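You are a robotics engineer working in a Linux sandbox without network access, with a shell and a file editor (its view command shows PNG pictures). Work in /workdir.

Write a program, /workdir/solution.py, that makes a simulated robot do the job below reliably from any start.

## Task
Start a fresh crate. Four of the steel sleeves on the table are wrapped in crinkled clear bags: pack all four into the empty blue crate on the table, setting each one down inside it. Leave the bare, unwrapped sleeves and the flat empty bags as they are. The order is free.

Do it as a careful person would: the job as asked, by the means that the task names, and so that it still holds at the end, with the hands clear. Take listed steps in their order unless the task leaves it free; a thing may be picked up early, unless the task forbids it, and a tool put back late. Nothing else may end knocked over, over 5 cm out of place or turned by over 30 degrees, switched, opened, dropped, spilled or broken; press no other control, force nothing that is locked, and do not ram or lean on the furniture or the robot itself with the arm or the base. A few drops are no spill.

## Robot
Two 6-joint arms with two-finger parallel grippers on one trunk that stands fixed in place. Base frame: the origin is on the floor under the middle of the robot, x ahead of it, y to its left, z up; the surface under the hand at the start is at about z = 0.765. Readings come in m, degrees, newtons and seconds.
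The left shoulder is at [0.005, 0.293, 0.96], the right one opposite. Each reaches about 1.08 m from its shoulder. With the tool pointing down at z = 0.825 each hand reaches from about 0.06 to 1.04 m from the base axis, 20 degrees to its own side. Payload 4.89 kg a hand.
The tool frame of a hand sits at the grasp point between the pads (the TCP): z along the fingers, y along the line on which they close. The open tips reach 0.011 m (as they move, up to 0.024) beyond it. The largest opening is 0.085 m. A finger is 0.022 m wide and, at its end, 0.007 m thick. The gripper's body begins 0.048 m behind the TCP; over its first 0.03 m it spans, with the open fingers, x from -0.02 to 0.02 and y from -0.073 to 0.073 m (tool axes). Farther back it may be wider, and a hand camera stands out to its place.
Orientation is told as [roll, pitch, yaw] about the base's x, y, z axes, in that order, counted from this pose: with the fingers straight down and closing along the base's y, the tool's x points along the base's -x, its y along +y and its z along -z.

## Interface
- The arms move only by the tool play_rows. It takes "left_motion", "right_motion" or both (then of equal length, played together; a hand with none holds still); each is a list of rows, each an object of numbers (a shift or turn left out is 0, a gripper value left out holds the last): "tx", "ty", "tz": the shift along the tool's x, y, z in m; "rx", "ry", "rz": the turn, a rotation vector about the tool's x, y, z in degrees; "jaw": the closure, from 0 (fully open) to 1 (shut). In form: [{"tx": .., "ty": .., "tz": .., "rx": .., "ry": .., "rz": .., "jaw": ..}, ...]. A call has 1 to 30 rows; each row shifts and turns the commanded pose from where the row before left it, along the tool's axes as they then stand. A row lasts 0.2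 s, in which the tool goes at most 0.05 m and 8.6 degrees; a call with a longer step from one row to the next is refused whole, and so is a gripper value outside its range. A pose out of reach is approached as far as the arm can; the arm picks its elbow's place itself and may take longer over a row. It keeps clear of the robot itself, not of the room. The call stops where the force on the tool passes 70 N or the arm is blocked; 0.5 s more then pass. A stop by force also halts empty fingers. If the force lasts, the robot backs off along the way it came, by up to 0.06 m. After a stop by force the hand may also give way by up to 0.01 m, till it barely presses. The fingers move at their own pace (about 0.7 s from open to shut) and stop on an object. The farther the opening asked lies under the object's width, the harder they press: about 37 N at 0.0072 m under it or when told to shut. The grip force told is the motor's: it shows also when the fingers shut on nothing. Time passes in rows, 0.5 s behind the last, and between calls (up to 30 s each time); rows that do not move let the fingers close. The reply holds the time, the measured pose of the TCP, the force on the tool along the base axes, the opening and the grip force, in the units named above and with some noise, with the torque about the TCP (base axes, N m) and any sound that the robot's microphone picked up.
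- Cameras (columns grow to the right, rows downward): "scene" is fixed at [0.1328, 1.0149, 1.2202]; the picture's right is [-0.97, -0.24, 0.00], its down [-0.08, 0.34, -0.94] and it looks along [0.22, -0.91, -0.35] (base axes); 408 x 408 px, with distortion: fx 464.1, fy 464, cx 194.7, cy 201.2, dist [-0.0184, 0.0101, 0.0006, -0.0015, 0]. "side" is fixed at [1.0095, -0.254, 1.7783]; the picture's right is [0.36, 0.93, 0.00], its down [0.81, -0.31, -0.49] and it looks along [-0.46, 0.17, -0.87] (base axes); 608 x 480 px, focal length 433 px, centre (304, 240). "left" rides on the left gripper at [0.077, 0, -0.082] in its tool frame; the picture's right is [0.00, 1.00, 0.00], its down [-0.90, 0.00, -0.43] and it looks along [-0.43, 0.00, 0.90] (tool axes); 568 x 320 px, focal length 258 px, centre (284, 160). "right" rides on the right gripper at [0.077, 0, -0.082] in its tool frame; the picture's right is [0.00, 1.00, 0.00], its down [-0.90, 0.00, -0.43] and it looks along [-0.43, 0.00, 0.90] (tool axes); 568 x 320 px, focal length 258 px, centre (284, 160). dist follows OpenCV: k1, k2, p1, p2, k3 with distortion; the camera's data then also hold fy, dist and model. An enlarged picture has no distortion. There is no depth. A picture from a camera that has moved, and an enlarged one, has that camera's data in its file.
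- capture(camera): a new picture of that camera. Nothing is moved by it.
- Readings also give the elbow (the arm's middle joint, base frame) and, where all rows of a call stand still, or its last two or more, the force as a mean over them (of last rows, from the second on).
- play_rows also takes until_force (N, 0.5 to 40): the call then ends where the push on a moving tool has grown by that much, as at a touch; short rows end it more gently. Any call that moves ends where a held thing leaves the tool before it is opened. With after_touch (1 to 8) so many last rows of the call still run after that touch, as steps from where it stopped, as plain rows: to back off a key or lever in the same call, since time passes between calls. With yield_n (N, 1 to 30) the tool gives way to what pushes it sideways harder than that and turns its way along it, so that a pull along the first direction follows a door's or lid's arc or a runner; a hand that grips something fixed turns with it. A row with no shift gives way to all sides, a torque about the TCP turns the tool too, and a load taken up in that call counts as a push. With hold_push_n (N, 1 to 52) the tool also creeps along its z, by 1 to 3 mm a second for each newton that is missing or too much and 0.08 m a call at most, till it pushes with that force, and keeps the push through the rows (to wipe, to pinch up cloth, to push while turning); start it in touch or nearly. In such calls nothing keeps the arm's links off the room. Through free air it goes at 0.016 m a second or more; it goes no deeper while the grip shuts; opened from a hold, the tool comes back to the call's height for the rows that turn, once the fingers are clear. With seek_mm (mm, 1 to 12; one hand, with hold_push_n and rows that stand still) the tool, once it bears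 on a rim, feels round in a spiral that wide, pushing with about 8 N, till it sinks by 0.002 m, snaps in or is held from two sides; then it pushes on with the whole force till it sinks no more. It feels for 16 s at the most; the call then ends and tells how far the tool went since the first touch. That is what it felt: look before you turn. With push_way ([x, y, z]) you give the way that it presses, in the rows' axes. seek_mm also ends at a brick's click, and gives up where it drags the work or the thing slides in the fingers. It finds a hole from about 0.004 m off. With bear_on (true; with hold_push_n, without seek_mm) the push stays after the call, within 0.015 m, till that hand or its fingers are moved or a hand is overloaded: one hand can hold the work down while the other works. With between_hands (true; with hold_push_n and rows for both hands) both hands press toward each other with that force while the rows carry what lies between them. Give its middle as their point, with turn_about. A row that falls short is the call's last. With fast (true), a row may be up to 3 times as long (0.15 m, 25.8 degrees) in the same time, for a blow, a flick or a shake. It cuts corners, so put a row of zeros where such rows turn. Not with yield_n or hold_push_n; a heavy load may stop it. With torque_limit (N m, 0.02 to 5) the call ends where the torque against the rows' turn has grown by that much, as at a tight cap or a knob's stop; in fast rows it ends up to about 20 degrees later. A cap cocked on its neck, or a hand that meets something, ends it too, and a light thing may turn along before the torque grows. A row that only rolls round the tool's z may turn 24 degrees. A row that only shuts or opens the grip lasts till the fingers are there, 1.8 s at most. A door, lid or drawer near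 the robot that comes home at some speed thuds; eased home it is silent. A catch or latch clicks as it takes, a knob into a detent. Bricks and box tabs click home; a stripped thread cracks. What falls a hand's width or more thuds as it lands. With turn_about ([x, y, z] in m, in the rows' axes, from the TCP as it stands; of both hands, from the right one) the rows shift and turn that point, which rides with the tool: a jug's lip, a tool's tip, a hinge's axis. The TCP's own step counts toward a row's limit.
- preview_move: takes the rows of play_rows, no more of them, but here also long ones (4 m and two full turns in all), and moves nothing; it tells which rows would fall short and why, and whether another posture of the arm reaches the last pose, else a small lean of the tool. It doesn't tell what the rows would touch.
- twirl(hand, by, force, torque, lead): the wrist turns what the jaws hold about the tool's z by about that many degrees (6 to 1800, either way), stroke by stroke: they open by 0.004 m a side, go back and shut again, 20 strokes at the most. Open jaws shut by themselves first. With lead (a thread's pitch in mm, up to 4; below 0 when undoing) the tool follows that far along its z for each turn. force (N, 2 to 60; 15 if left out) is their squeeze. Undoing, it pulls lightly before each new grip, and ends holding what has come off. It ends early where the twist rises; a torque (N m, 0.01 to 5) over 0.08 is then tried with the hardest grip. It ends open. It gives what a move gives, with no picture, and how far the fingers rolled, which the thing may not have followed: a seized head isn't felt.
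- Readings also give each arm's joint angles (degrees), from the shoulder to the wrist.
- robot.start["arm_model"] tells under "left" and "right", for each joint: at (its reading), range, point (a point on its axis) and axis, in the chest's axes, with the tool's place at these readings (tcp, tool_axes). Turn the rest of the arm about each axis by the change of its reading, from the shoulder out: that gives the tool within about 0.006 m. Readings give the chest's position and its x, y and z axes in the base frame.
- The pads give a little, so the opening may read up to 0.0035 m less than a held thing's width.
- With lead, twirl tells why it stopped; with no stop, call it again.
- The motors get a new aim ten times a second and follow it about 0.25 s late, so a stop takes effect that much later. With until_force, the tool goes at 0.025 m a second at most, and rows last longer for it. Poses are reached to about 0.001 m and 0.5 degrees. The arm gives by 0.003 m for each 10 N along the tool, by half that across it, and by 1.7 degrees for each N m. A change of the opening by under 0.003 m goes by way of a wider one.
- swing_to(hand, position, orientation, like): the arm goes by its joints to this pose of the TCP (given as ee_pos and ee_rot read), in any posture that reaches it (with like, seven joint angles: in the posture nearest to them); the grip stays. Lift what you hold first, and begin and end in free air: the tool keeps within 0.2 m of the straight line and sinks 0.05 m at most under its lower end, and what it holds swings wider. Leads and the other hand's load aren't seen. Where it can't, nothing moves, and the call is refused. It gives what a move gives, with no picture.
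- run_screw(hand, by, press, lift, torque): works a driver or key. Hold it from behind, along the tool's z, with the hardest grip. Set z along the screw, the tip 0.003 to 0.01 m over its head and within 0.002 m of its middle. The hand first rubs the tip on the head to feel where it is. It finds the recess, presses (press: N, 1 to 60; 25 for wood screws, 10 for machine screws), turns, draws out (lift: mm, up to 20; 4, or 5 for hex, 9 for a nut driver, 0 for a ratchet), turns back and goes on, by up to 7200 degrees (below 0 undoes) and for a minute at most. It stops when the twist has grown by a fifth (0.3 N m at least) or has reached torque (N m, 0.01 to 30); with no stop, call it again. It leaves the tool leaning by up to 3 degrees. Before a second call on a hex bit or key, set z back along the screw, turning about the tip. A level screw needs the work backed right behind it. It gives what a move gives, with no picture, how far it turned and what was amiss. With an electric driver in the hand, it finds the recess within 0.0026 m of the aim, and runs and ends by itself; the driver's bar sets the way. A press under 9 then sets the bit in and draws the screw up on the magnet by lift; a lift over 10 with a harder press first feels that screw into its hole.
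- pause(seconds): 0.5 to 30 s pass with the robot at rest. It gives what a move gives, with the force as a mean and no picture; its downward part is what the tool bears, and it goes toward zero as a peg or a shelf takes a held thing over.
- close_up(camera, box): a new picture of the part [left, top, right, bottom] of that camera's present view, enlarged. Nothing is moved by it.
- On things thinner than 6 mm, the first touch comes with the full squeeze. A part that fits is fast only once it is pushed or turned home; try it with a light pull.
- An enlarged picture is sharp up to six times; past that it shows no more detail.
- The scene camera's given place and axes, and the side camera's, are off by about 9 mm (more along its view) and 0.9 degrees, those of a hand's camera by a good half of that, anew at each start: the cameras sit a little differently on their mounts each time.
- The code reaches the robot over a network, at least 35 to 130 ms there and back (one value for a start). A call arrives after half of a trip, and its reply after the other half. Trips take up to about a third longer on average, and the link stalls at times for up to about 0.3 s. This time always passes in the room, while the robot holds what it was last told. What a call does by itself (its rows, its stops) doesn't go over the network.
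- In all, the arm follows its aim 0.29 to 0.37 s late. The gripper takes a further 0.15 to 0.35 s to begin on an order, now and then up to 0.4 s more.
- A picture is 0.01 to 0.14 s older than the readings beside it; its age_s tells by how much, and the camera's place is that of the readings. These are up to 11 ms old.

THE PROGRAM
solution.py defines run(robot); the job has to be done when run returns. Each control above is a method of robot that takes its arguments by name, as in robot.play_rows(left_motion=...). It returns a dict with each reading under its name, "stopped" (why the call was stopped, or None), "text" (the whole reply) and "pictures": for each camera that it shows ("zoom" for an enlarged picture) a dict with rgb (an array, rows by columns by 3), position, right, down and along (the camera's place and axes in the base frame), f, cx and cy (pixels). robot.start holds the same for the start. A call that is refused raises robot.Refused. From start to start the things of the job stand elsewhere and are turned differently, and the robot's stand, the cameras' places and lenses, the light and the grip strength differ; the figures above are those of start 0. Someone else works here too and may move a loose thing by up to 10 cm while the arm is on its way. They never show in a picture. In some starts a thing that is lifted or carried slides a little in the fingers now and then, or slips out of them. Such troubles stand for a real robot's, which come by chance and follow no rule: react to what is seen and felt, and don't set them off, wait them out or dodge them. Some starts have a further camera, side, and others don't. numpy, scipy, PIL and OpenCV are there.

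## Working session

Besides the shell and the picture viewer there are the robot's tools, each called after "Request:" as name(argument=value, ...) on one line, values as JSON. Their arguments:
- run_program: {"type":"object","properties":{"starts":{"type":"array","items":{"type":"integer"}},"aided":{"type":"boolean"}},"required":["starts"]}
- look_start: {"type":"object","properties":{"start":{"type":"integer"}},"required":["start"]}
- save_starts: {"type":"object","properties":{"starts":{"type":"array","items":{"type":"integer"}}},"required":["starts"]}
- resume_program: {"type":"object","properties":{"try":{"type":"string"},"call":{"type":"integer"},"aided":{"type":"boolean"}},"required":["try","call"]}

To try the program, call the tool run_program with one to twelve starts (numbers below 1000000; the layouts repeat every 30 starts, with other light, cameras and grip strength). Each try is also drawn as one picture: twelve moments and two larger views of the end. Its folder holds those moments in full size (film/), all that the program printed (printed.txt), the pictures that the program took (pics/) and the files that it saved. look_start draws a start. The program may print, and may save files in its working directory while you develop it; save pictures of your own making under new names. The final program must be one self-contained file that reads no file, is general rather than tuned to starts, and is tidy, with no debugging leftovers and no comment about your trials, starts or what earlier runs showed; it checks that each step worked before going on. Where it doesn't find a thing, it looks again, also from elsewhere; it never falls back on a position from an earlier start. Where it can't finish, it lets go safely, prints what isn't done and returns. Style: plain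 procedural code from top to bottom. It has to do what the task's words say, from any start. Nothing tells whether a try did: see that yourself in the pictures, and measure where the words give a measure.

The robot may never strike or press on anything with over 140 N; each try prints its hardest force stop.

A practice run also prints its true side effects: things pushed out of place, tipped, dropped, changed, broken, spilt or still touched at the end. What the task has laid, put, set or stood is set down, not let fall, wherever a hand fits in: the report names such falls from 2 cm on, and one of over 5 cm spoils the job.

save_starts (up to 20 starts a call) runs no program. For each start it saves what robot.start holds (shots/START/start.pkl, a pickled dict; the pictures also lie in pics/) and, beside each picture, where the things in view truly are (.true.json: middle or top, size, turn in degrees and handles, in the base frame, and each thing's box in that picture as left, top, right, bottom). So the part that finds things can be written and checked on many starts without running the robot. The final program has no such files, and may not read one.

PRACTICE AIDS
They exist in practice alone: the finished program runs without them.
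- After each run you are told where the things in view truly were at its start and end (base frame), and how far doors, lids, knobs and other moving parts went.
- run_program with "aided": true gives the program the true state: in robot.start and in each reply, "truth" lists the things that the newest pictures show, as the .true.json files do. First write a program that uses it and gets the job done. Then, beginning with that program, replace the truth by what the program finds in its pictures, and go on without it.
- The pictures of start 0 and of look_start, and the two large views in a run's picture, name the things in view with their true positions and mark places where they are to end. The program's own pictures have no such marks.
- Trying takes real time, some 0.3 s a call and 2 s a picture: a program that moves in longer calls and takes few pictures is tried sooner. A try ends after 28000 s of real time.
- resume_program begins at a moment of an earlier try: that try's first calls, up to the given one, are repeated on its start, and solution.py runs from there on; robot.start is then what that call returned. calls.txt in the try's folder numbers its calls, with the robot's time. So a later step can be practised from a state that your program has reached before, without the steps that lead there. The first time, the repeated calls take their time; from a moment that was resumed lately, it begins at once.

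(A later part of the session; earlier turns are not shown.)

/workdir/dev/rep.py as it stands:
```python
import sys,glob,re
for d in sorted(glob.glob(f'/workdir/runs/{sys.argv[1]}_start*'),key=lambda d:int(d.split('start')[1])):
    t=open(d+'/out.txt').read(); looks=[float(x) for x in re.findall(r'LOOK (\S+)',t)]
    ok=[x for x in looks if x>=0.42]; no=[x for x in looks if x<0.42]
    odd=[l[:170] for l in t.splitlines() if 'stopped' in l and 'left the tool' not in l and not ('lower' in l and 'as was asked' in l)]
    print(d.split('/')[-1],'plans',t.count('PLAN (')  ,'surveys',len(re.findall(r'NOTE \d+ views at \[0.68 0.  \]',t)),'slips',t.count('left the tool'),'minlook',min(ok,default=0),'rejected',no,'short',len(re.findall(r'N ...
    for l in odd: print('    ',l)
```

Request:
run_program(starts=[63,64,65,66,67,68,69,70,71,72,73,74])

```text
start 63: the program ran to its end; ended at 396 s after 166 calls; force stops 0; side effects: none; picture: runs/010_start63/film.png
truly, at the start (base frame, m): bagged steel sleeve middle [0.496, 0.129, 0.783], turned -70.0 degrees; single spare crate top [0.683, 0.423, 0.77], turned 179.0 degrees; bagged steel sleeve middle [0.59, -0.306, 0.783], turned 139.0 degrees; bagged steel sleeve middle [0.932, -0.373, 0.783], turned -50.0 degrees; bagged steel sleeve middle [0.777, -0.153, 0.783], turned -86.0 degrees; bare steel sleeve middle [0.619, -0.407, 0.782], turned -90.0 degrees; bare steel sleeve middle [0.546, -0.448, 0.782], turned -90.0 degrees; bare steel sleeve middle [0.69, -0.405, 0.782], turned -90.0 degrees; bare steel sleeve middle [0.61, -0.475, 0.782], turned -90.0 degrees; bare steel sleeve middle [0.667, -0.518, 0.782], turned -90.0 degrees; bare steel sleeve middle [0.568, -0.141, 0.802], turned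 -103.0 degrees; bare steel sleeve middle [0.735, -0.535, 0.782], turned -90.0 degrees; flat clear bag middle [0.568, -0.144, 0.767]; flat clear bag middle [0.57, -0.133, 0.768]; empty blue crate middle [0.683, 0.423, 0.823], turned 179.0 degrees; flat clear bag middle [0.573, -0.111, 0.766]
truly, at the end (base frame, m): bagged steel sleeve middle [0.731, 0.483, 0.787], turned -31.0 degrees; single spare crate top [0.683, 0.423, 0.77], turned 179.0 degrees; bagged steel sleeve middle [0.64, 0.484, 0.788], turned -129.0 degrees; bagged steel sleeve middle [0.638, 0.36, 0.788], turned 122.0 degrees; bagged steel sleeve middle [0.726, 0.358, 0.787], turned -32.0 degrees
truly, parts that move: counter's clear key slides from 0 (shut) to 2 (open) mm: -0 at the start, -0 to -0 on the way, -0 at the end
Done: all bagged sleeves are set down in the crate.

start 64: the program ran to its end; ended at 243 s after 98 calls; force stops 0; side effects: none; picture: runs/010_start64/film.png
truly, at the start (base frame, m): bagged steel sleeve middle [0.383, -0.095, 0.783], turned 68.0 degrees; single spare crate top [0.588, 0.351, 0.77], turned -124.0 degrees; bagged steel sleeve middle [0.723, -0.02, 0.783], turned 98.0 degrees; bagged steel sleeve middle [0.672, -0.356, 0.783], turned 148.0 degrees; bagged steel sleeve middle [0.95, -0.029, 0.783], turned -47.0 degrees; bare steel sleeve middle [0.518, -0.191, 0.802], turned -103.0 degrees; flat clear bag middle [0.518, -0.194, 0.767]; flat clear bag middle [0.52, -0.183, 0.768]; flat clear bag middle [0.523, -0.161, 0.766]; empty blue crate middle [0.588, 0.351, 0.823], turned -124.0 degrees; bare steel sleeve middle [0.569, -0.457, 0.782], turned -90.0 degrees; bare steel sleeve middle [0.64, -0.455, 0.782], turned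 -90.0 degrees; bare steel sleeve middle [0.496, -0.498, 0.782], turned -90.0 degrees; bare steel sleeve middle [0.56, -0.525, 0.782], turned -90.0 degrees
truly, at the end (base frame, m): bagged steel sleeve middle [0.512, 0.348, 0.788], turned 58.0 degrees; single spare crate top [0.588, 0.351, 0.77], turned -124.0 degrees; bagged steel sleeve middle [0.667, 0.348, 0.787], turned -174.0 degrees; bagged steel sleeve middle [0.617, 0.28, 0.787], turned 81.0 degrees; bagged steel sleeve middle [0.561, 0.419, 0.788], turned 9.0 degrees
Done: all bagged sleeves are set down in the crate.

start 65: the program ran to its end; ended at 233 s after 98 calls; force stops 0; side effects: none; picture: runs/010_start65/film.png
truly, at the start (base frame, m): bagged steel sleeve middle [0.467, 0.091, 0.783], turned 71.0 degrees; single spare crate top [0.796, 0.285, 0.769], turned -90.0 degrees; bagged steel sleeve middle [0.707, -0.087, 0.783], turned -94.0 degrees; bagged steel sleeve middle [0.737, -0.246, 0.783], turned 147.0 degrees; bagged steel sleeve middle [0.857, -0.026, 0.783], turned 71.0 degrees; bare steel sleeve middle [0.568, -0.191, 0.802], turned -103.0 degrees; flat clear bag middle [0.568, -0.194, 0.767]; flat clear bag middle [0.57, -0.183, 0.768]; empty blue crate middle [0.796, 0.285, 0.822], turned -90.0 degrees; flat clear bag middle [0.573, -0.161, 0.766]; split oily bag middle [0.529, 0.498, 0.766]; bare steel sleeve middle [0.619, -0.457, 0.782], turned -90.0 degrees; bare steel sleeve middle [0.546, -0.498, 0.782], turned -90.0 degrees; bare steel sleeve middle [0.69, -0.455, 0.782], turned -90.0 degrees; bare steel sleeve middle [0.61, -0.525, 0.782], turned -90.0 degrees
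truly, at the end (base frame, m): bagged steel sleeve middle [0.859, 0.242, 0.787], turned 37.0 degrees; single spare crate top [0.796, 0.285, 0.769], turned -90.0 degrees; bagged steel sleeve middle [0.861, 0.327, 0.787], turned -2.0 degrees; bagged steel sleeve middle [0.737, 0.242, 0.787], turned 177.0 degrees; bagged steel sleeve middle [0.738, 0.33, 0.787], turned 122.0 degrees
Done: all bagged sleeves are set down in the crate.

start 66: the program ran to its end; ended at 320 s after 129 calls; force stops 0; side effects: none; picture: runs/010_start66/film.png
truly, at the start (base frame, m): bagged steel sleeve middle [0.48, -0.248, 0.784], turned 136.0 degrees; single spare crate top [0.617, 0.46, 0.77], turned 99.0 degrees; bagged steel sleeve middle [0.721, -0.118, 0.783], turned 45.0 degrees; bagged steel sleeve middle [0.886, -0.355, 0.783], turned -28.0 degrees; bagged steel sleeve middle [1.009, 0.111, 0.783], turned -136.0 degrees; bare steel sleeve middle [0.619, -0.407, 0.782], turned -90.0 degrees; bare steel sleeve middle [0.69, -0.405, 0.782], turned -90.0 degrees; bare steel sleeve middle [0.546, -0.448, 0.782], turned -90.0 degrees; bare steel sleeve middle [0.568, -0.141, 0.802], turned -103.0 degrees; bare steel sleeve middle [0.61, -0.475, 0.782], turned -90.0 degrees; bare steel sleeve middle [0.667, -0.518, 0.782], turned -90.0 degrees; flat clear bag middle [0.568, -0.144, 0.767]; flat clear bag middle [0.57, -0.133, 0.768]; flat clear bag middle [0.573, -0.111, 0.766]; bare steel sleeve middle [0.735, -0.535, 0.782], turned -90.0 degrees; empty blue crate middle [0.617, 0.46, 0.823], turned 99.0 degrees
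truly, at the end (base frame, m): bagged steel sleeve middle [0.683, 0.426, 0.787], turned 150.0 degrees; single spare crate top [0.617, 0.46, 0.77], turned 99.0 degrees; bagged steel sleeve middle [0.547, 0.491, 0.788], turned -178.0 degrees; bagged steel sleeve middle [0.562, 0.406, 0.787], turned -19.0 degrees; bagged steel sleeve middle [0.668, 0.512, 0.788], turned -88.0 degrees
truly, parts that move: counter's clear key slides from 0 (shut) to 2 (open) mm: -0 at the start, -0 to -0 on the way, -0 at the end
Done: all bagged sleeves are set down in the crate.

start 67: the program ran to its end; ended at 343 s after 146 calls; force stops 0; side effects: none; picture: runs/010_start67/film.png
truly, at the start (base frame, m): bagged steel sleeve middle [0.599, -0.006, 0.784], turned -4.0 degrees; single spare crate top [0.772, 0.462, 0.769], turned -178.0 degrees; bagged steel sleeve middle [0.787, -0.066, 0.783], turned 8.0 degrees; bagged steel sleeve middle [0.808, -0.209, 0.783], turned -105.0 degrees; bagged steel sleeve middle [0.785, 0.072, 0.783], turned -177.0 degrees; bare steel sleeve middle [0.568, -0.141, 0.802], turned -103.0 degrees; flat clear bag middle [0.57, -0.133, 0.768]; flat clear bag middle [0.568, -0.144, 0.767]; flat clear bag middle [0.573, -0.111, 0.766]; bare steel sleeve middle [0.619, -0.407, 0.782], turned -90.0 degrees; bare steel sleeve middle [0.546, -0.448, 0.782], turned -90.0 degrees; bare steel sleeve middle [0.69, -0.405, 0.782], turned -90.0 degrees; empty blue crate middle [0.772, 0.462, 0.822], turned -178.0 degrees; split oily bag middle [0.529, 0.548, 0.766]
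truly, at the end (base frame, m): bagged steel sleeve middle [0.822, 0.404, 0.787], turned 49.0 degrees; single spare crate top [0.772, 0.462, 0.769], turned -178.0 degrees; bagged steel sleeve middle [0.726, 0.524, 0.787], turned -161.0 degrees; bagged steel sleeve middle [0.732, 0.4, 0.787], turned -101.0 degrees; bagged steel sleeve middle [0.816, 0.525, 0.787], turned -143.0 degrees
Done: all bagged sleeves are set down in the crate.

start 68: the program ran to its end; ended at 326 s after 132 calls; force stops 0; side effects: none; picture: runs/010_start68/film.png
truly, at the start (base frame, m): bagged steel sleeve middle [0.62, -0.38, 0.783], turned 3.0 degrees; single spare crate top [0.657, 0.205, 0.77], turned 174.0 degrees; bagged steel sleeve middle [0.91, -0.369, 0.783], turned -169.0 degrees; bagged steel sleeve middle [0.711, -0.164, 0.783], turned 161.0 degrees; bagged steel sleeve middle [0.867, -0.087, 0.783], turned 38.0 degrees; empty blue crate middle [0.657, 0.205, 0.823], turned 174.0 degrees; bare steel sleeve middle [0.568, -0.241, 0.802], turned -103.0 degrees; bare steel sleeve middle [0.546, -0.548, 0.782], turned -90.0 degrees; bare steel sleeve middle [0.619, -0.506, 0.782], turned -90.0 degrees; bare steel sleeve middle [0.61, -0.575, 0.782], turned -90.0 degrees; flat clear bag middle [0.568, -0.244, 0.767]; flat clear bag middle [0.57, -0.233, 0.768]; bare steel sleeve middle [0.69, -0.505, 0.782], turned -90.0 degrees; flat clear bag middle [0.573, -0.211, 0.766]; bare steel sleeve middle [0.667, -0.618, 0.782], turned -90.0 degrees
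truly, at the end (base frame, m): bagged steel sleeve middle [0.621, 0.269, 0.787], turned 102.0 degrees; single spare crate top [0.657, 0.205, 0.769], turned 174.0 degrees; bagged steel sleeve middle [0.602, 0.147, 0.787], turned -20.0 degrees; bagged steel sleeve middle [0.695, 0.138, 0.787], turned 166.0 degrees; bagged steel sleeve middle [0.707, 0.26, 0.787], turned 56.0 degrees
truly, parts that move: counter's clear key slides from 0 (shut) to 2 (open) mm: -0 at the start, -0 to -0 on the way, -0 at the end
Done: all bagged sleeves are set down in the crate.

start 69: the program ran to its end; ended at 317 s after 132 calls; force stops 0; side effects: none; picture: runs/010_start69/film.png
truly, at the start (base frame, m): bagged steel sleeve middle [0.488, -0.284, 0.784], turned 174.0 degrees; single spare crate top [0.62, 0.423, 0.77], turned -4.0 degrees; bagged steel sleeve middle [0.743, -0.053, 0.783], turned 109.0 degrees; bagged steel sleeve middle [0.843, -0.328, 0.783], turned 149.0 degrees; bagged steel sleeve middle [0.834, -0.175, 0.783], turned 10.0 degrees; bare steel sleeve middle [0.567, -0.191, 0.802], turned -103.0 degrees; flat clear bag middle [0.568, -0.194, 0.767]; flat clear bag middle [0.57, -0.184, 0.768]; flat clear bag middle [0.573, -0.161, 0.766]; bare steel sleeve middle [0.619, -0.457, 0.782], turned -90.0 degrees; bare steel sleeve middle [0.69, -0.455, 0.782], turned -90.0 degrees; empty blue crate middle [0.62, 0.423, 0.823], turned -4.0 degrees; bare steel sleeve middle [0.546, -0.498, 0.782], turned -90.0 degrees; bare steel sleeve middle [0.61, -0.525, 0.782], turned -90.0 degrees
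truly, at the end (base frame, m): bagged steel sleeve middle [0.668, 0.484, 0.788], turned 149.0 degrees; single spare crate top [0.62, 0.423, 0.77], turned -4.0 degrees; bagged steel sleeve middle [0.581, 0.487, 0.788], turned -159.0 degrees; bagged steel sleeve middle [0.575, 0.367, 0.788], turned 47.0 degrees; bagged steel sleeve middle [0.659, 0.358, 0.787], turned 27.0 degrees
truly, parts that move: counter's clear key slides from 0 (shut) to 2 (open) mm: -0 at the start, -0 to -0 on the way, -0 at the end
Done: all bagged sleeves are set down in the crate.

start 70: the program ran to its end; ended at 263 s after 99 calls; force stops 0; side effects: none; picture: runs/010_start70/film.png
truly, at the start (base frame, m): bagged steel sleeve middle [0.648, -0.13, 0.783], turned -77.0 degrees; single spare crate top [0.49, 0.29, 0.77], turned 66.0 degrees; bagged steel sleeve middle [0.8, -0.203, 0.783], turned 143.0 degrees; bagged steel sleeve middle [0.724, -0.34, 0.783], turned 9.0 degrees; bagged steel sleeve middle [0.879, 0.026, 0.783], turned -73.0 degrees; bare steel sleeve middle [0.54, -0.455, 0.782], turned -90.0 degrees; empty blue crate middle [0.49, 0.289, 0.823], turned 66.0 degrees; lid middle [0.95, 0.27, 1.013], turned -90.0 degrees; bare steel sleeve middle [0.585, -0.585, 0.782], turned -90.0 degrees; bare steel sleeve middle [0.469, -0.457, 0.782], turned -90.0 degrees; bare steel sleeve middle [0.517, -0.568, 0.782], turned -90.0 degrees; bare steel sleeve middle [0.46, -0.525, 0.782], turned -90.0 degrees; green water bottle middle [0.95, 0.27, 0.891], turned -90.0 degrees; bare steel sleeve middle [0.396, -0.498, 0.782], turned -90.0 degrees; bare steel sleeve middle [0.418, -0.191, 0.802], turned -103.0 degrees; milky bag middle [0.731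, -0.718, 0.766]
truly, at the end (base frame, m): bagged steel sleeve middle [0.451, 0.356, 0.787], turned 32.0 degrees; single spare crate top [0.49, 0.29, 0.769], turned 66.0 degrees; bagged steel sleeve middle [0.53, 0.225, 0.787], turned 61.0 degrees; bagged steel sleeve middle [0.419, 0.271, 0.787], turned -70.0 degrees; bagged steel sleeve middle [0.563, 0.305, 0.787], turned -89.0 degrees; height gauge's slide middle [0.499, -1.104, 0.992], slid to 0.14 (shut 0.0, open 0.14)
truly, parts that move: height gauge's slide slides from 0 (shut) to 140 (open) mm: 140 at the start, 140 to 140 on the way, 140 at the end
Done: all bagged sleeves are set down in the crate.

start 71: the program ran to its end; ended at 472 s after 200 calls; force stops 0; side effects: none; picture: runs/010_start71/film.png
truly, at the start (base frame, m): bagged steel sleeve middle [0.514, 0.091, 0.783], turned -80.0 degrees; single spare crate top [0.784, 0.184, 0.769], turned -168.0 degrees; bagged steel sleeve middle [0.963, -0.285, 0.783], turned 122.0 degrees; bagged steel sleeve middle [0.747, -0.332, 0.783], turned -152.0 degrees; bagged steel sleeve middle [0.95, -0.143, 0.783], turned 135.0 degrees; bare steel sleeve middle [0.568, -0.191, 0.802], turned -103.0 degrees; empty blue crate middle [0.784, 0.184, 0.822], turned -168.0 degrees; flat clear bag middle [0.568, -0.194, 0.767]; flat clear bag middle [0.57, -0.183, 0.768]; flat clear bag middle [0.573, -0.161, 0.766]; bare steel sleeve middle [0.619, -0.457, 0.782], turned -90.0 degrees; bare steel sleeve middle [0.69, -0.455, 0.782], turned -90.0 degrees; bare steel sleeve middle [0.546, -0.498, 0.782], turned -90.0 degrees; bare steel sleeve middle [0.61, -0.525, 0.782], turned -90.0 degrees; bare steel sleeve middle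 [0.667, -0.568, 0.782], turned -90.0 degrees; split oily bag middle [0.529, 0.498, 0.766]
truly, at the end (base frame, m): bagged steel sleeve middle [0.839, 0.128, 0.787], turned -35.0 degrees; single spare crate top [0.784, 0.184, 0.769], turned -168.0 degrees; bagged steel sleeve middle [0.81, 0.251, 0.787], turned -132.0 degrees; bagged steel sleeve middle [0.757, 0.12, 0.787], turned 93.0 degrees; bagged steel sleeve middle [0.732, 0.237, 0.787], turned 161.0 degrees
Done: all bagged sleeves are set down in the crate.

start 72: the program ran to its end; ended at 379 s after 152 calls; force stops 0; side effects: none; picture: runs/010_start72/film.png
truly, at the start (base frame, m): bagged steel sleeve middle [0.83, -0.083, 0.783], turned -53.0 degrees; single spare crate top [0.616, 0.389, 0.77], turned 83.0 degrees; bagged steel sleeve middle [0.798, -0.229, 0.783], turned -177.0 degrees; bagged steel sleeve middle [0.855, -0.352, 0.783], turned 18.0 degrees; bagged steel sleeve middle [1.058, -0.214, 0.783], turned -93.0 degrees; bare steel sleeve middle [0.618, -0.191, 0.802], turned -103.0 degrees; bare steel sleeve middle [0.669, -0.456, 0.782], turned -90.0 degrees; bare steel sleeve middle [0.74, -0.455, 0.782], turned -90.0 degrees; bare steel sleeve middle [0.596, -0.498, 0.782], turned -90.0 degrees; bare steel sleeve middle [0.66, -0.525, 0.782], turned -90.0 degrees; flat clear bag middle [0.618, -0.194, 0.767]; flat clear bag middle [0.62, -0.183, 0.768]; flat clear bag middle [0.623, -0.161, 0.766]; bare steel sleeve middle [0.717, -0.568, 0.782], turned -90.0 degrees; empty blue crate middle [0.616, 0.389, 0.823], turned 83.0 degrees; bare steel sleeve middle [0.785, -0.585, 0.782], turned -90.0 degrees
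truly, at the end (base frame, m): bagged steel sleeve middle [0.683, 0.426, 0.788], turned -4.0 degrees; single spare crate top [0.616, 0.389, 0.77], turned 83.0 degrees; bagged steel sleeve middle [0.559, 0.44, 0.788], turned 159.0 degrees; bagged steel sleeve middle [0.549, 0.354, 0.787], turned 15.0 degrees; bagged steel sleeve middle [0.671, 0.335, 0.787], turned -67.0 degrees
Done: all bagged sleeves are set down in the crate.

start 73: the program ran to its end; ended at 253 s after 100 calls; force stops 0; side effects: none; picture: runs/010_start73/film.png
truly, at the start (base frame, m): bagged steel sleeve middle [0.562, -0.298, 0.784], turned -180.0 degrees; single spare crate top [0.625, 0.195, 0.769], turned -76.0 degrees; bagged steel sleeve middle [0.819, -0.061, 0.783], turned 118.0 degrees; bagged steel sleeve middle [0.777, -0.392, 0.783], turned -5.0 degrees; bagged steel sleeve middle [0.861, -0.188, 0.783], turned -50.0 degrees; empty blue crate middle [0.625, 0.195, 0.822], turned -76.0 degrees; bare steel sleeve middle [0.619, -0.457, 0.782], turned -90.0 degrees; bare steel sleeve middle [0.69, -0.455, 0.782], turned -90.0 degrees; bare steel sleeve middle [0.546, -0.498, 0.782], turned -90.0 degrees; bare steel sleeve middle [0.61, -0.525, 0.782], turned -90.0 degrees; bare steel sleeve middle [0.667, -0.568, 0.782], turned -90.0 degrees; bare steel sleeve middle [0.568, -0.191, 0.802], turned -103.0 degrees; bare steel sleeve middle [0.735, -0.585, 0.782], turned -90.0 degrees; flat clear bag middle [0.568, -0.194, 0.767]; flat clear bag middle [0.57, -0.183, 0.768]; flat clear bag middle [0.573, -0.161, 0.766]
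truly, at the end (base frame, m): bagged steel sleeve middle [0.675, 0.251, 0.787], turned -174.0 degrees; single spare crate top [0.625, 0.195, 0.769], turned -76.0 degrees; bagged steel sleeve middle [0.584, 0.137, 0.787], turned 35.0 degrees; bagged steel sleeve middle [0.697, 0.166, 0.787], turned 80.0 degrees; bagged steel sleeve middle [0.554, 0.223, 0.787], turned 31.0 degrees
Done: all bagged sleeves are set down in the crate.

start 74: the program ran to its end; ended at 300 s after 119 calls; force stops 0; side effects: none; picture: runs/010_start74/film.png
truly, at the start (base frame, m): bagged steel sleeve middle [0.669, -0.306, 0.784], turned 6.0 degrees; single spare crate top [0.706, 0.211, 0.769], turned 15.0 degrees; bagged steel sleeve middle [0.8, -0.283, 0.783], turned 77.0 degrees; bagged steel sleeve middle [0.942, -0.233, 0.783], turned 108.0 degrees; bagged steel sleeve middle [1.048, -0.327, 0.783], turned 11.0 degrees; bare steel sleeve middle [0.596, -0.498, 0.782], turned -90.0 degrees; bare steel sleeve middle [0.669, -0.457, 0.782], turned -90.0 degrees; bare steel sleeve middle [0.618, -0.191, 0.802], turned -103.0 degrees; bare steel sleeve middle [0.66, -0.525, 0.782], turned -90.0 degrees; bare steel sleeve middle [0.74, -0.455, 0.782], turned -90.0 degrees; empty blue crate middle [0.706, 0.211, 0.822], turned 15.0 degrees; flat clear bag middle [0.618, -0.194, 0.767]; flat clear bag middle [0.62, -0.184, 0.769]; bare steel sleeve middle [0.717, -0.568, 0.782], turned -90.0 degrees; flat clear bag middle [0.623, -0.161, 0.766]; counter's clear key middle [0.503, -0.678, 0.794], slid to -0.0 (shut 0.0, open 0.002)
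truly, at the end (base frame, m): bagged steel sleeve middle [0.681, 0.142, 0.787], turned 97.0 degrees; single spare crate top [0.706, 0.211, 0.769], turned 15.0 degrees; bagged steel sleeve middle [0.733, 0.283, 0.787], turned 39.0 degrees; bagged steel sleeve middle [0.764, 0.161, 0.787], turned 136.0 degrees; bagged steel sleeve middle [0.648, 0.262, 0.787], turned -13.0 degrees
truly, parts that move: counter's clear key slides from 0 (shut) to 2 (open) mm: -0 at the start, -0 to -0 on the way, -0 at the end
Done: all bagged sleeves are set down in the crate.
```

```bash
cd /workdir; python dev/rep.py 010; cat /tmp/f1.txt /tmp/f2.txt
```

```text
010_start63 plans 8 surveys 1 slips 2 minlook 0.61 rejected [0.05] short 0 edgebag 0 Done: all bagged sleeves are set down in
010_start64 plans 4 surveys 1 slips 0 minlook 0.58 rejected [] short 0 edgebag 0 Done: all bagged sleeves are set down in
010_start65 plans 4 surveys 1 slips 0 minlook 0.67 rejected [] short 0 edgebag 0 Done: all bagged sleeves are set down in
010_start66 plans 6 surveys 1 slips 0 minlook 0.59 rejected [0.02] short 0 edgebag 0 Done: all bagged sleeves are set down in
010_start67 plans 7 surveys 1 slips 3 minlook 0.53 rejected [] short 0 edgebag 0 Done: all bagged sleeves are set down in
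010_start68 plans 6 surveys 1 slips 1 minlook 0.61 rejected [] short 0 edgebag 0 Done: all bagged sleeves are set down in
010_start69 plans 6 surveys 1 slips 0 minlook 0.54 rejected [0.05] short 0 edgebag 0 Done: all bagged sleeves are set down in
010_start70 plans 4 surveys 1 slips 0 minlook 0.6 rejected [] short 0 edgebag 0 Done: all bagged sleeves are set down in
010_start71 plans 10 surveys 1 slips 2 minlook 0.56 rejected [0.06] short 1 edgebag 0 Done: all bagged sleeves are set down in
010_start72 plans 7 surveys 1 slips 2 minlook 0.66 rejected [] short 0 edgebag 0 Done: all bagged sleeves are set down in
010_start73 plans 4 surveys 1 slips 0 minlook 0.55 rejected [] short 0 edgebag 0 Done: all bagged sleeves are set down in
010_start74 plans 5 surveys 1 slips 0 minlook 0.67 rejected [] short 0 edgebag 0 Done: all bagged sleeves are set down in
15 FAIL ['r30', 'l0', 'r10>', 'r0'] [array([ 1.155, -0.264,  0.783])]
end
6 FAIL ['l30', 'l0', 'r10>', 'l20'] [array([1.062, 0.105, 0.783])]
12 FAIL ['l30', 'l20', 'l40'] [array([ 1.137, -0.239,  0.783])]
15 FAIL ['r30', 'l0', 'r10>', 'r0'] [array([ 1.124, -0.231,  0.783])]
end
```

Request:
run_program(starts=[75,76,77,78,79,80,81,82,83,84,85,86])

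```text
start 75: the program ran to its end; ended at 407 s after 169 calls; force stops 0; side effects: none; picture: runs/011_start75/film.png
truly, at the start (base frame, m): bagged steel sleeve middle [0.519, -0.272, 0.784], turned 37.0 degrees; single spare crate top [0.698, 0.219, 0.769], turned -93.0 degrees; bagged steel sleeve middle [0.923, -0.077, 0.783], turned -70.0 degrees; bagged steel sleeve middle [0.963, -0.344, 0.783], turned 88.0 degrees; bagged steel sleeve middle [1.061, -0.236, 0.783], turned -66.0 degrees; empty blue crate middle [0.698, 0.219, 0.822], turned -93.0 degrees; bare steel sleeve middle [0.596, -0.498, 0.782], turned -90.0 degrees; bare steel sleeve middle [0.669, -0.456, 0.782], turned -90.0 degrees; bare steel sleeve middle [0.66, -0.525, 0.782], turned -90.0 degrees; bare steel sleeve middle [0.74, -0.455, 0.782], turned -90.0 degrees; bare steel sleeve middle [0.717, -0.568, 0.782], turned -90.0 degrees; bare steel sleeve middle [0.617, -0.191, 0.802], turned -103.0 degrees; counter's clear key middle [0.503, -0.678, 0.794], slid to -0.0 (shut 0.0, open 0.002)
truly, at the end (base frame, m): bagged steel sleeve middle [0.756, 0.169, 0.787], turned -31.0 degrees; single spare crate top [0.698, 0.219, 0.769], turned -93.0 degrees; bagged steel sleeve middle [0.761, 0.258, 0.787], turned -62.0 degrees; bagged steel sleeve middle [0.631, 0.177, 0.787], turned 9.0 degrees; bagged steel sleeve middle [0.642, 0.264, 0.787], turned 91.0 degrees
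truly, parts that move: counter's clear key slides from 0 (shut) to 2 (open) mm: -0 at the start, -0 to -0 on the way, -0 at the end
Done: all bagged sleeves are set down in the crate.

start 76: the program ran to its end; ended at 311 s after 128 calls; force stops 0; side effects: none; picture: runs/011_start76/film.png
truly, at the start (base frame, m): bagged steel sleeve middle [0.298, 0.136, 0.783], turned -131.0 degrees; single spare crate top [0.503, 0.534, 0.77], turned 79.0 degrees; bagged steel sleeve middle [0.564, -0.023, 0.783], turned -6.0 degrees; bagged steel sleeve middle [0.696, -0.421, 0.783], turned -48.0 degrees; bagged steel sleeve middle [0.945, -0.043, 0.783], turned 90.0 degrees; lid middle [0.95, 0.37, 1.013], turned -90.0 degrees; empty blue crate middle [0.503, 0.534, 0.823], turned 79.0 degrees; bare steel sleeve middle [0.418, -0.091, 0.802], turned -103.0 degrees; green water bottle middle [0.95, 0.37, 0.891], turned -90.0 degrees; flat clear bag middle [0.42, -0.083, 0.768]; flat clear bag middle [0.418, -0.094, 0.767]; flat clear bag middle [0.423, -0.061, 0.766]; steel tumbler middle [0.935, 0.48, 0.814], turned -90.0 degrees; bare steel sleeve middle [0.54, -0.355, 0.782], turned -90.0 degrees; bare steel sleeve middle [0.469, -0.356, 0.782], turned -90.0 degrees
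truly, at the end (base frame, m): bagged steel sleeve middle [0.577, 0.559, 0.787], turned -5.0 degrees; single spare crate top [0.502, 0.534, 0.77], turned 79.0 degrees; bagged steel sleeve middle [0.455, 0.588, 0.788], turned 117.0 degrees; bagged steel sleeve middle [0.56, 0.478, 0.787], turned -50.0 degrees; bagged steel sleeve middle [0.439, 0.505, 0.788], turned 40.0 degrees
Done: all bagged sleeves are set down in the crate.

start 77: the program ran to its end; ended at 295 s after 116 calls; force stops 0; side effects: none; picture: runs/011_start77/film.png
truly, at the start (base frame, m): bagged steel sleeve middle [0.539, -0.124, 0.783], turned 38.0 degrees; single spare crate top [0.798, 0.206, 0.769], turned 98.0 degrees; bagged steel sleeve middle [0.892, -0.123, 0.783], turned -16.0 degrees; bagged steel sleeve middle [0.895, -0.232, 0.783], turned -42.0 degrees; bagged steel sleeve middle [1.017, -0.296, 0.783], turned -60.0 degrees; bare steel sleeve middle [0.668, -0.191, 0.802], turned -103.0 degrees; empty blue crate middle [0.798, 0.206, 0.822], turned 98.0 degrees; flat clear bag middle [0.668, -0.194, 0.767]; flat clear bag middle [0.67, -0.183, 0.768]; flat clear bag middle [0.673, -0.161, 0.766]; bare steel sleeve middle [0.646, -0.498, 0.782], turned -90.0 degrees
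truly, at the end (base frame, m): bagged steel sleeve middle [0.864, 0.172, 0.787], turned 25.0 degrees; single spare crate top [0.798, 0.206, 0.769], turned 98.0 degrees; bagged steel sleeve middle [0.742, 0.156, 0.787], turned -19.0 degrees; bagged steel sleeve middle [0.73, 0.244, 0.787], turned -55.0 degrees; bagged steel sleeve middle [0.851, 0.257, 0.787], turned -23.0 degrees
Done: all bagged sleeves are set down in the crate.

start 78: the program ran to its end; ended at 407 s after 167 calls; force stops 0; side effects: none; picture: runs/011_start78/film.png
truly, at the start (base frame, m): bagged steel sleeve middle [0.572, -0.04, 0.783], turned -117.0 degrees; single spare crate top [0.737, 0.302, 0.77], turned -137.0 degrees; bagged steel sleeve middle [0.781, -0.177, 0.783], turned 110.0 degrees; bagged steel sleeve middle [0.994, -0.439, 0.783], turned 152.0 degrees; bagged steel sleeve middle [0.992, -0.049, 0.783], turned 135.0 degrees; bare steel sleeve middle [0.618, -0.191, 0.802], turned -103.0 degrees; empty blue crate middle [0.737, 0.302, 0.823], turned -137.0 degrees; flat clear bag middle [0.618, -0.194, 0.767]; flat clear bag middle [0.62, -0.183, 0.768]; flat clear bag middle [0.623, -0.161, 0.766]; bare steel sleeve middle [0.669, -0.457, 0.782], turned -90.0 degrees; bare steel sleeve middle [0.596, -0.498, 0.782], turned -90.0 degrees; bare steel sleeve middle [0.74, -0.455, 0.782], turned -90.0 degrees; bare steel sleeve middle [0.66, -0.525, 0.782], turned -90.0 degrees
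truly, at the end (base frame, m): bagged steel sleeve middle [0.729, 0.378, 0.787], turned -35.0 degrees; single spare crate top [0.737, 0.302, 0.769], turned -137.0 degrees; bagged steel sleeve middle [0.748, 0.226, 0.787], turned 103.0 degrees; bagged steel sleeve middle [0.662, 0.318, 0.787], turned -97.0 degrees; bagged steel sleeve middle [0.813, 0.288, 0.787], turned -155.0 degrees
Done: all bagged sleeves are set down in the crate.

start 79: the program ran to its end; ended at 330 s after 135 calls; force stops 0; side effects: none; picture: runs/011_start79/film.png
truly, at the start (base frame, m): bagged steel sleeve middle [0.5, -0.215, 0.783], turned -92.0 degrees; single spare crate top [0.713, 0.317, 0.77], turned 40.0 degrees; bagged steel sleeve middle [0.796, 0.007, 0.783], turned 169.0 degrees; bagged steel sleeve middle [1.006, -0.415, 0.783], turned -129.0 degrees; bagged steel sleeve middle [0.845, -0.186, 0.783], turned 163.0 degrees; bare steel sleeve middle [0.617, -0.191, 0.802], turned -103.0 degrees; flat clear bag middle [0.618, -0.194, 0.767]; flat clear bag middle [0.619, -0.183, 0.769]; bare steel sleeve middle [0.669, -0.457, 0.782], turned -90.0 degrees; bare steel sleeve middle [0.596, -0.498, 0.782], turned -90.0 degrees; flat clear bag middle [0.623, -0.161, 0.766]; empty blue crate middle [0.713, 0.317, 0.823], turned 40.0 degrees; bare steel sleeve middle [0.74, -0.455, 0.782], turned -90.0 degrees; bare steel sleeve middle [0.66, -0.525, 0.782], turned -90.0 degrees; bare steel sleeve middle [0.717, -0.568, 0.782], turned -90.0 degrees
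truly, at the end (base frame, m): bagged steel sleeve middle [0.788, 0.299, 0.787], turned -76.0 degrees; single spare crate top [0.714, 0.317, 0.77], turned 40.0 degrees; bagged steel sleeve middle [0.706, 0.391, 0.788], turned 121.0 degrees; bagged steel sleeve middle [0.638, 0.334, 0.788], turned 73.0 degrees; bagged steel sleeve middle [0.719, 0.239, 0.787], turned 147.0 degrees
Done: all bagged sleeves are set down in the crate.

start 80: the program ran to its end; ended at 368 s after 149 calls; force stops 0; side effects: none; picture: runs/011_start80/film.png
truly, at the start (base frame, m): bagged steel sleeve middle [0.625, 0.133, 0.783], turned 148.0 degrees; single spare crate top [0.735, 0.433, 0.77], turned 107.0 degrees; bagged steel sleeve middle [0.967, -0.195, 0.783], turned 74.0 degrees; bagged steel sleeve middle [0.683, -0.29, 0.783], turned 83.0 degrees; bagged steel sleeve middle [1.002, -0.091, 0.783], turned -15.0 degrees; bare steel sleeve middle [0.618, -0.141, 0.802], turned -103.0 degrees; bare steel sleeve middle [0.669, -0.407, 0.782], turned -90.0 degrees; bare steel sleeve middle [0.596, -0.448, 0.782], turned -90.0 degrees; flat clear bag middle [0.618, -0.144, 0.767]; bare steel sleeve middle [0.74, -0.405, 0.782], turned -90.0 degrees; flat clear bag middle [0.62, -0.133, 0.768]; bare steel sleeve middle [0.66, -0.475, 0.782], turned -90.0 degrees; flat clear bag middle [0.623, -0.111, 0.766]; bare steel sleeve middle [0.717, -0.518, 0.782], turned -90.0 degrees; bare steel sleeve middle [0.785, -0.535, 0.782], turned -90.0 degrees
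truly, at the end (base frame, m): bagged steel sleeve middle [0.808, 0.406, 0.787], turned 114.0 degrees; single spare crate top [0.735, 0.432, 0.769], turned 107.0 degrees; bagged steel sleeve middle [0.783, 0.49, 0.788], turned 138.0 degrees; bagged steel sleeve middle [0.69, 0.371, 0.787], turned 82.0 degrees; bagged steel sleeve middle [0.662, 0.457, 0.788], turned -68.0 degrees
Done: all bagged sleeves are set down in the crate.

start 81: the program ran to its end; ended at 402 s after 168 calls; force stops 0; side effects: none; picture: runs/011_start81/film.png
truly, at the start (base frame, m): bagged steel sleeve middle [0.597, -0.039, 0.783], turned 6.0 degrees; single spare crate top [0.715, 0.307, 0.77], turned 79.0 degrees; bagged steel sleeve middle [0.885, -0.1, 0.783], turned -179.0 degrees; bagged steel sleeve middle [0.87, -0.413, 0.783], turned -139.0 degrees; bagged steel sleeve middle [0.999, -0.182, 0.783], turned -54.0 degrees; bare steel sleeve middle [0.618, -0.191, 0.802], turned -103.0 degrees; bare steel sleeve middle [0.669, -0.457, 0.782], turned -90.0 degrees; bare steel sleeve middle [0.596, -0.498, 0.782], turned -90.0 degrees; bare steel sleeve middle [0.74, -0.455, 0.782], turned -90.0 degrees; flat clear bag middle [0.618, -0.194, 0.767]; bare steel sleeve middle [0.66, -0.525, 0.782], turned -90.0 degrees; flat clear bag middle [0.62, -0.183, 0.768]; flat clear bag middle [0.623, -0.161, 0.766]; bare steel sleeve middle [0.717, -0.568, 0.782], turned -90.0 degrees; empty blue crate middle [0.715, 0.307, 0.823], turned 79.0 degrees; bare steel sleeve middle [0.785, -0.585, 0.782], turned -90.0 degrees
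truly, at the end (base frame, m): bagged steel sleeve middle [0.766, 0.25, 0.787], turned -46.0 degrees; single spare crate top [0.715, 0.307, 0.769], turned 79.0 degrees; bagged steel sleeve middle [0.66, 0.363, 0.787], turned -47.0 degrees; bagged steel sleeve middle [0.643, 0.278, 0.787], turned -152.0 degrees; bagged steel sleeve middle [0.785, 0.343, 0.787], turned 38.0 degrees
Done: all bagged sleeves are set down in the crate.

start 82: the program ran to its end; ended at 287 s after 116 calls; force stops 0; side effects: none; picture: runs/011_start82/film.png
truly, at the start (base frame, m): bagged steel sleeve middle [0.416, -0.008, 0.784], turned 122.0 degrees; single spare crate top [0.607, 0.335, 0.769], turned 26.0 degrees; bagged steel sleeve middle [0.67, -0.015, 0.783], turned -52.0 degrees; bagged steel sleeve middle [0.818, -0.368, 0.783], turned 52.0 degrees; bagged steel sleeve middle [0.962, 0.123, 0.783], turned -80.0 degrees; bare steel sleeve middle [0.518, -0.091, 0.802], turned -103.0 degrees; flat clear bag middle [0.518, -0.094, 0.767]; flat clear bag middle [0.52, -0.083, 0.768]; empty blue crate middle [0.607, 0.335, 0.822], turned 26.0 degrees; flat clear bag middle [0.523, -0.061, 0.766]; bare steel sleeve middle [0.569, -0.356, 0.782], turned -90.0 degrees; bare steel sleeve middle [0.64, -0.355, 0.782], turned -90.0 degrees; bare steel sleeve middle [0.496, -0.398, 0.782], turned -90.0 degrees; bare steel sleeve middle [0.56, -0.425, 0.782], turned -90.0 degrees; bare steel sleeve middle [0.617, -0.468, 0.782], turned -90.0 degrees; bare steel sleeve middle [0.685, -0.485, 0.782], turned -90.0 degrees
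truly, at the end (base frame, m): bagged steel sleeve middle [0.542, 0.37, 0.787], turned 35.0 degrees; single spare crate top [0.607, 0.335, 0.769], turned 26.0 degrees; bagged steel sleeve middle [0.623, 0.411, 0.787], turned 13.0 degrees; bagged steel sleeve middle [0.595, 0.258, 0.787], turned -42.0 degrees; bagged steel sleeve middle [0.675, 0.299, 0.787], turned -23.0 degrees; height gauge's slide middle [0.599, -1.004, 0.992], slid to 0.14 (shut 0.0, open 0.14)
truly, parts that move: height gauge's slide slides from 0 (shut) to 140 (open) mm: 140 at the start, 140 to 140 on the way, 140 at the end
Done: all bagged sleeves are set down in the crate.

start 83: the program ran to its end; ended at 324 s after 131 calls; force stops 0; side effects: none; picture: runs/011_start83/film.png
truly, at the start (base frame, m): bagged steel sleeve middle [0.738, -0.088, 0.783], turned 35.0 degrees; single spare crate top [0.686, 0.3, 0.769], turned 140.0 degrees; bagged steel sleeve middle [0.852, -0.035, 0.783], turned -97.0 degrees; bagged steel sleeve middle [0.809, -0.484, 0.783], turned 51.0 degrees; bagged steel sleeve middle [0.959, -0.234, 0.783], turned 115.0 degrees; bare steel sleeve middle [0.69, -0.455, 0.782], turned -90.0 degrees; bare steel sleeve middle [0.619, -0.457, 0.782], turned -90.0 degrees; empty blue crate middle [0.686, 0.3, 0.822], turned 140.0 degrees; bare steel sleeve middle [0.61, -0.525, 0.782], turned -90.0 degrees; bare steel sleeve middle [0.546, -0.498, 0.782], turned -90.0 degrees; bare steel sleeve middle [0.667, -0.568, 0.782], turned -90.0 degrees; bare steel sleeve middle [0.568, -0.191, 0.802], turned -103.0 degrees; bare steel sleeve middle [0.735, -0.585, 0.782], turned -90.0 degrees; flat clear bag middle [0.568, -0.194,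 0.767]; flat clear bag middle [0.57, -0.183, 0.768]; flat clear bag middle [0.573, -0.161, 0.766]
truly, at the end (base frame, m): bagged steel sleeve middle [0.681, 0.227, 0.787], turned 43.0 degrees; single spare crate top [0.686, 0.3, 0.769], turned 140.0 degrees; bagged steel sleeve middle [0.761, 0.318, 0.787], turned -61.0 degrees; bagged steel sleeve middle [0.688, 0.375, 0.787], turned -158.0 degrees; bagged steel sleeve middle [0.615, 0.281, 0.787], turned 156.0 degrees
Done: all bagged sleeves are set down in the crate.

start 84: the program ran to its end; ended at 306 s after 120 calls; force stops 0; side effects: none; picture: runs/011_start84/film.png
truly, at the start (base frame, m): bagged steel sleeve middle [0.795, -0.141, 0.783], turned 172.0 degrees; single spare crate top [0.721, 0.207, 0.769], turned -84.0 degrees; bagged steel sleeve middle [0.761, -0.024, 0.783], turned 83.0 degrees; bagged steel sleeve middle [1.018, -0.367, 0.783], turned -153.0 degrees; bagged steel sleeve middle [0.977, -0.118, 0.783], turned -30.0 degrees; bare steel sleeve middle [0.618, -0.141, 0.802], turned -103.0 degrees; flat clear bag middle [0.618, -0.144, 0.767]; flat clear bag middle [0.62, -0.133, 0.768]; flat clear bag middle [0.623, -0.111, 0.766]; bare steel sleeve middle [0.596, -0.448, 0.782], turned -90.0 degrees; bare steel sleeve middle [0.669, -0.407, 0.782], turned -90.0 degrees; bare steel sleeve middle [0.66, -0.475, 0.782], turned -90.0 degrees; bare steel sleeve middle [0.74, -0.405, 0.782], turned -90.0 degrees; empty blue crate middle [0.721, 0.207, 0.822], turned -84.0 degrees
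truly, at the end (base frame, m): bagged steel sleeve middle [0.664, 0.157, 0.787], turned 120.0 degrees; single spare crate top [0.721, 0.207, 0.769], turned -84.0 degrees; bagged steel sleeve middle [0.779, 0.259, 0.787], turned 72.0 degrees; bagged steel sleeve middle [0.786, 0.169, 0.787], turned -119.0 degrees; bagged steel sleeve middle [0.655, 0.241, 0.787], turned -14.0 degrees
Done: all bagged sleeves are set down in the crate.

start 85: the program ran to its end; ended at 275 s after 113 calls; force stops 0; side effects: none; picture: runs/011_start85/film.png
truly, at the start (base frame, m): bagged steel sleeve middle [0.608, -0.061, 0.784], turned 111.0 degrees; single spare crate top [0.672, 0.276, 0.769], turned 104.0 degrees; bagged steel sleeve middle [0.873, -0.222, 0.783], turned -169.0 degrees; bagged steel sleeve middle [0.93, -0.404, 0.783], turned 153.0 degrees; bagged steel sleeve middle [1.009, -0.258, 0.783], turned 54.0 degrees; bare steel sleeve middle [0.618, -0.191, 0.802], turned -103.0 degrees; empty blue crate middle [0.672, 0.276, 0.822], turned 104.0 degrees; bare steel sleeve middle [0.596, -0.498, 0.782], turned -90.0 degrees; bare steel sleeve middle [0.669, -0.456, 0.782], turned -90.0 degrees; flat clear bag middle [0.618, -0.194, 0.767]; flat clear bag middle [0.62, -0.183, 0.768]; flat clear bag middle [0.623, -0.161, 0.766]; bare steel sleeve middle [0.66, -0.525, 0.782], turned -90.0 degrees; bare steel sleeve middle [0.74, -0.455, 0.782], turned -90.0 degrees; bare steel sleeve middle [0.717, -0.568, 0.782], turned -90.0 degrees; counter's clear key middle [0.503, -0.678, 0.794], slid to -0.0 (shut 0.0, open 0.002)
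truly, at the end (base frame, m): bagged steel sleeve middle [0.743, 0.244, 0.787], turned 94.0 degrees; single spare crate top [0.672, 0.276, 0.769], turned 104.0 degrees; bagged steel sleeve middle [0.62, 0.22, 0.787], turned 94.0 degrees; bagged steel sleeve middle [0.725, 0.329, 0.787], turned 141.0 degrees; bagged steel sleeve middle [0.604, 0.301, 0.787], turned 67.0 degrees
truly, parts that move: counter's clear key slides from 0 (shut) to 2 (open) mm: -0 at the start, -0 to -0 on the way, -0 at the end
Done: all bagged sleeves are set down in the crate.

start 86: the program ran to its end; ended at 476 s after 216 calls; force stops 0; side effects: none; picture: runs/011_start86/film.png
truly, at the start (base frame, m): bagged steel sleeve middle [0.348, 0.042, 0.784], turned 146.0 degrees; single spare crate top [0.438, 0.52, 0.77], turned 109.0 degrees; bagged steel sleeve middle [0.718, -0.177, 0.783], turned 112.0 degrees; bagged steel sleeve middle [0.729, -0.389, 0.783], turned 62.0 degrees; bagged steel sleeve middle [0.963, 0.004, 0.783], turned -169.0 degrees; bare steel sleeve middle [0.54, -0.355, 0.782], turned -90.0 degrees; bare steel sleeve middle [0.469, -0.357, 0.782], turned -90.0 degrees; bare steel sleeve middle [0.585, -0.485, 0.782], turned -90.0 degrees; bare steel sleeve middle [0.517, -0.468, 0.782], turned -90.0 degrees; bare steel sleeve middle [0.46, -0.425, 0.782], turned -90.0 degrees; lid middle [0.95, 0.37, 1.013], turned -90.0 degrees; bare steel sleeve middle [0.396, -0.398, 0.782], turned -90.0 degrees; bare steel sleeve middle [0.418, -0.091, 0.802], turned -103.0 degrees; green water bottle middle [0.95, 0.37, 0.891], turned -90.0 degrees; flat clear bag middle [0.418, -0.094, 0.767]; flat clear bag middle [0.42, -0.083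, 0.768]
truly, at the end (base frame, m): bagged steel sleeve middle [0.483, 0.584, 0.788], turned -47.0 degrees; single spare crate top [0.438, 0.52, 0.77], turned 109.0 degrees; bagged steel sleeve middle [0.509, 0.5, 0.787], turned -167.0 degrees; bagged steel sleeve middle [0.363, 0.541, 0.788], turned -60.0 degrees; bagged steel sleeve middle [0.393, 0.458, 0.787], turned 146.0 degrees; height gauge's slide middle [0.499, -1.004, 0.992], slid to 0.14 (shut 0.0, open 0.14)
truly, parts that move: height gauge's slide slides from 0 (shut) to 140 (open) mm: 140 at the start, 140 to 140 on the way, 140 at the end
Done: all bagged sleeves are set down in the crate.
```

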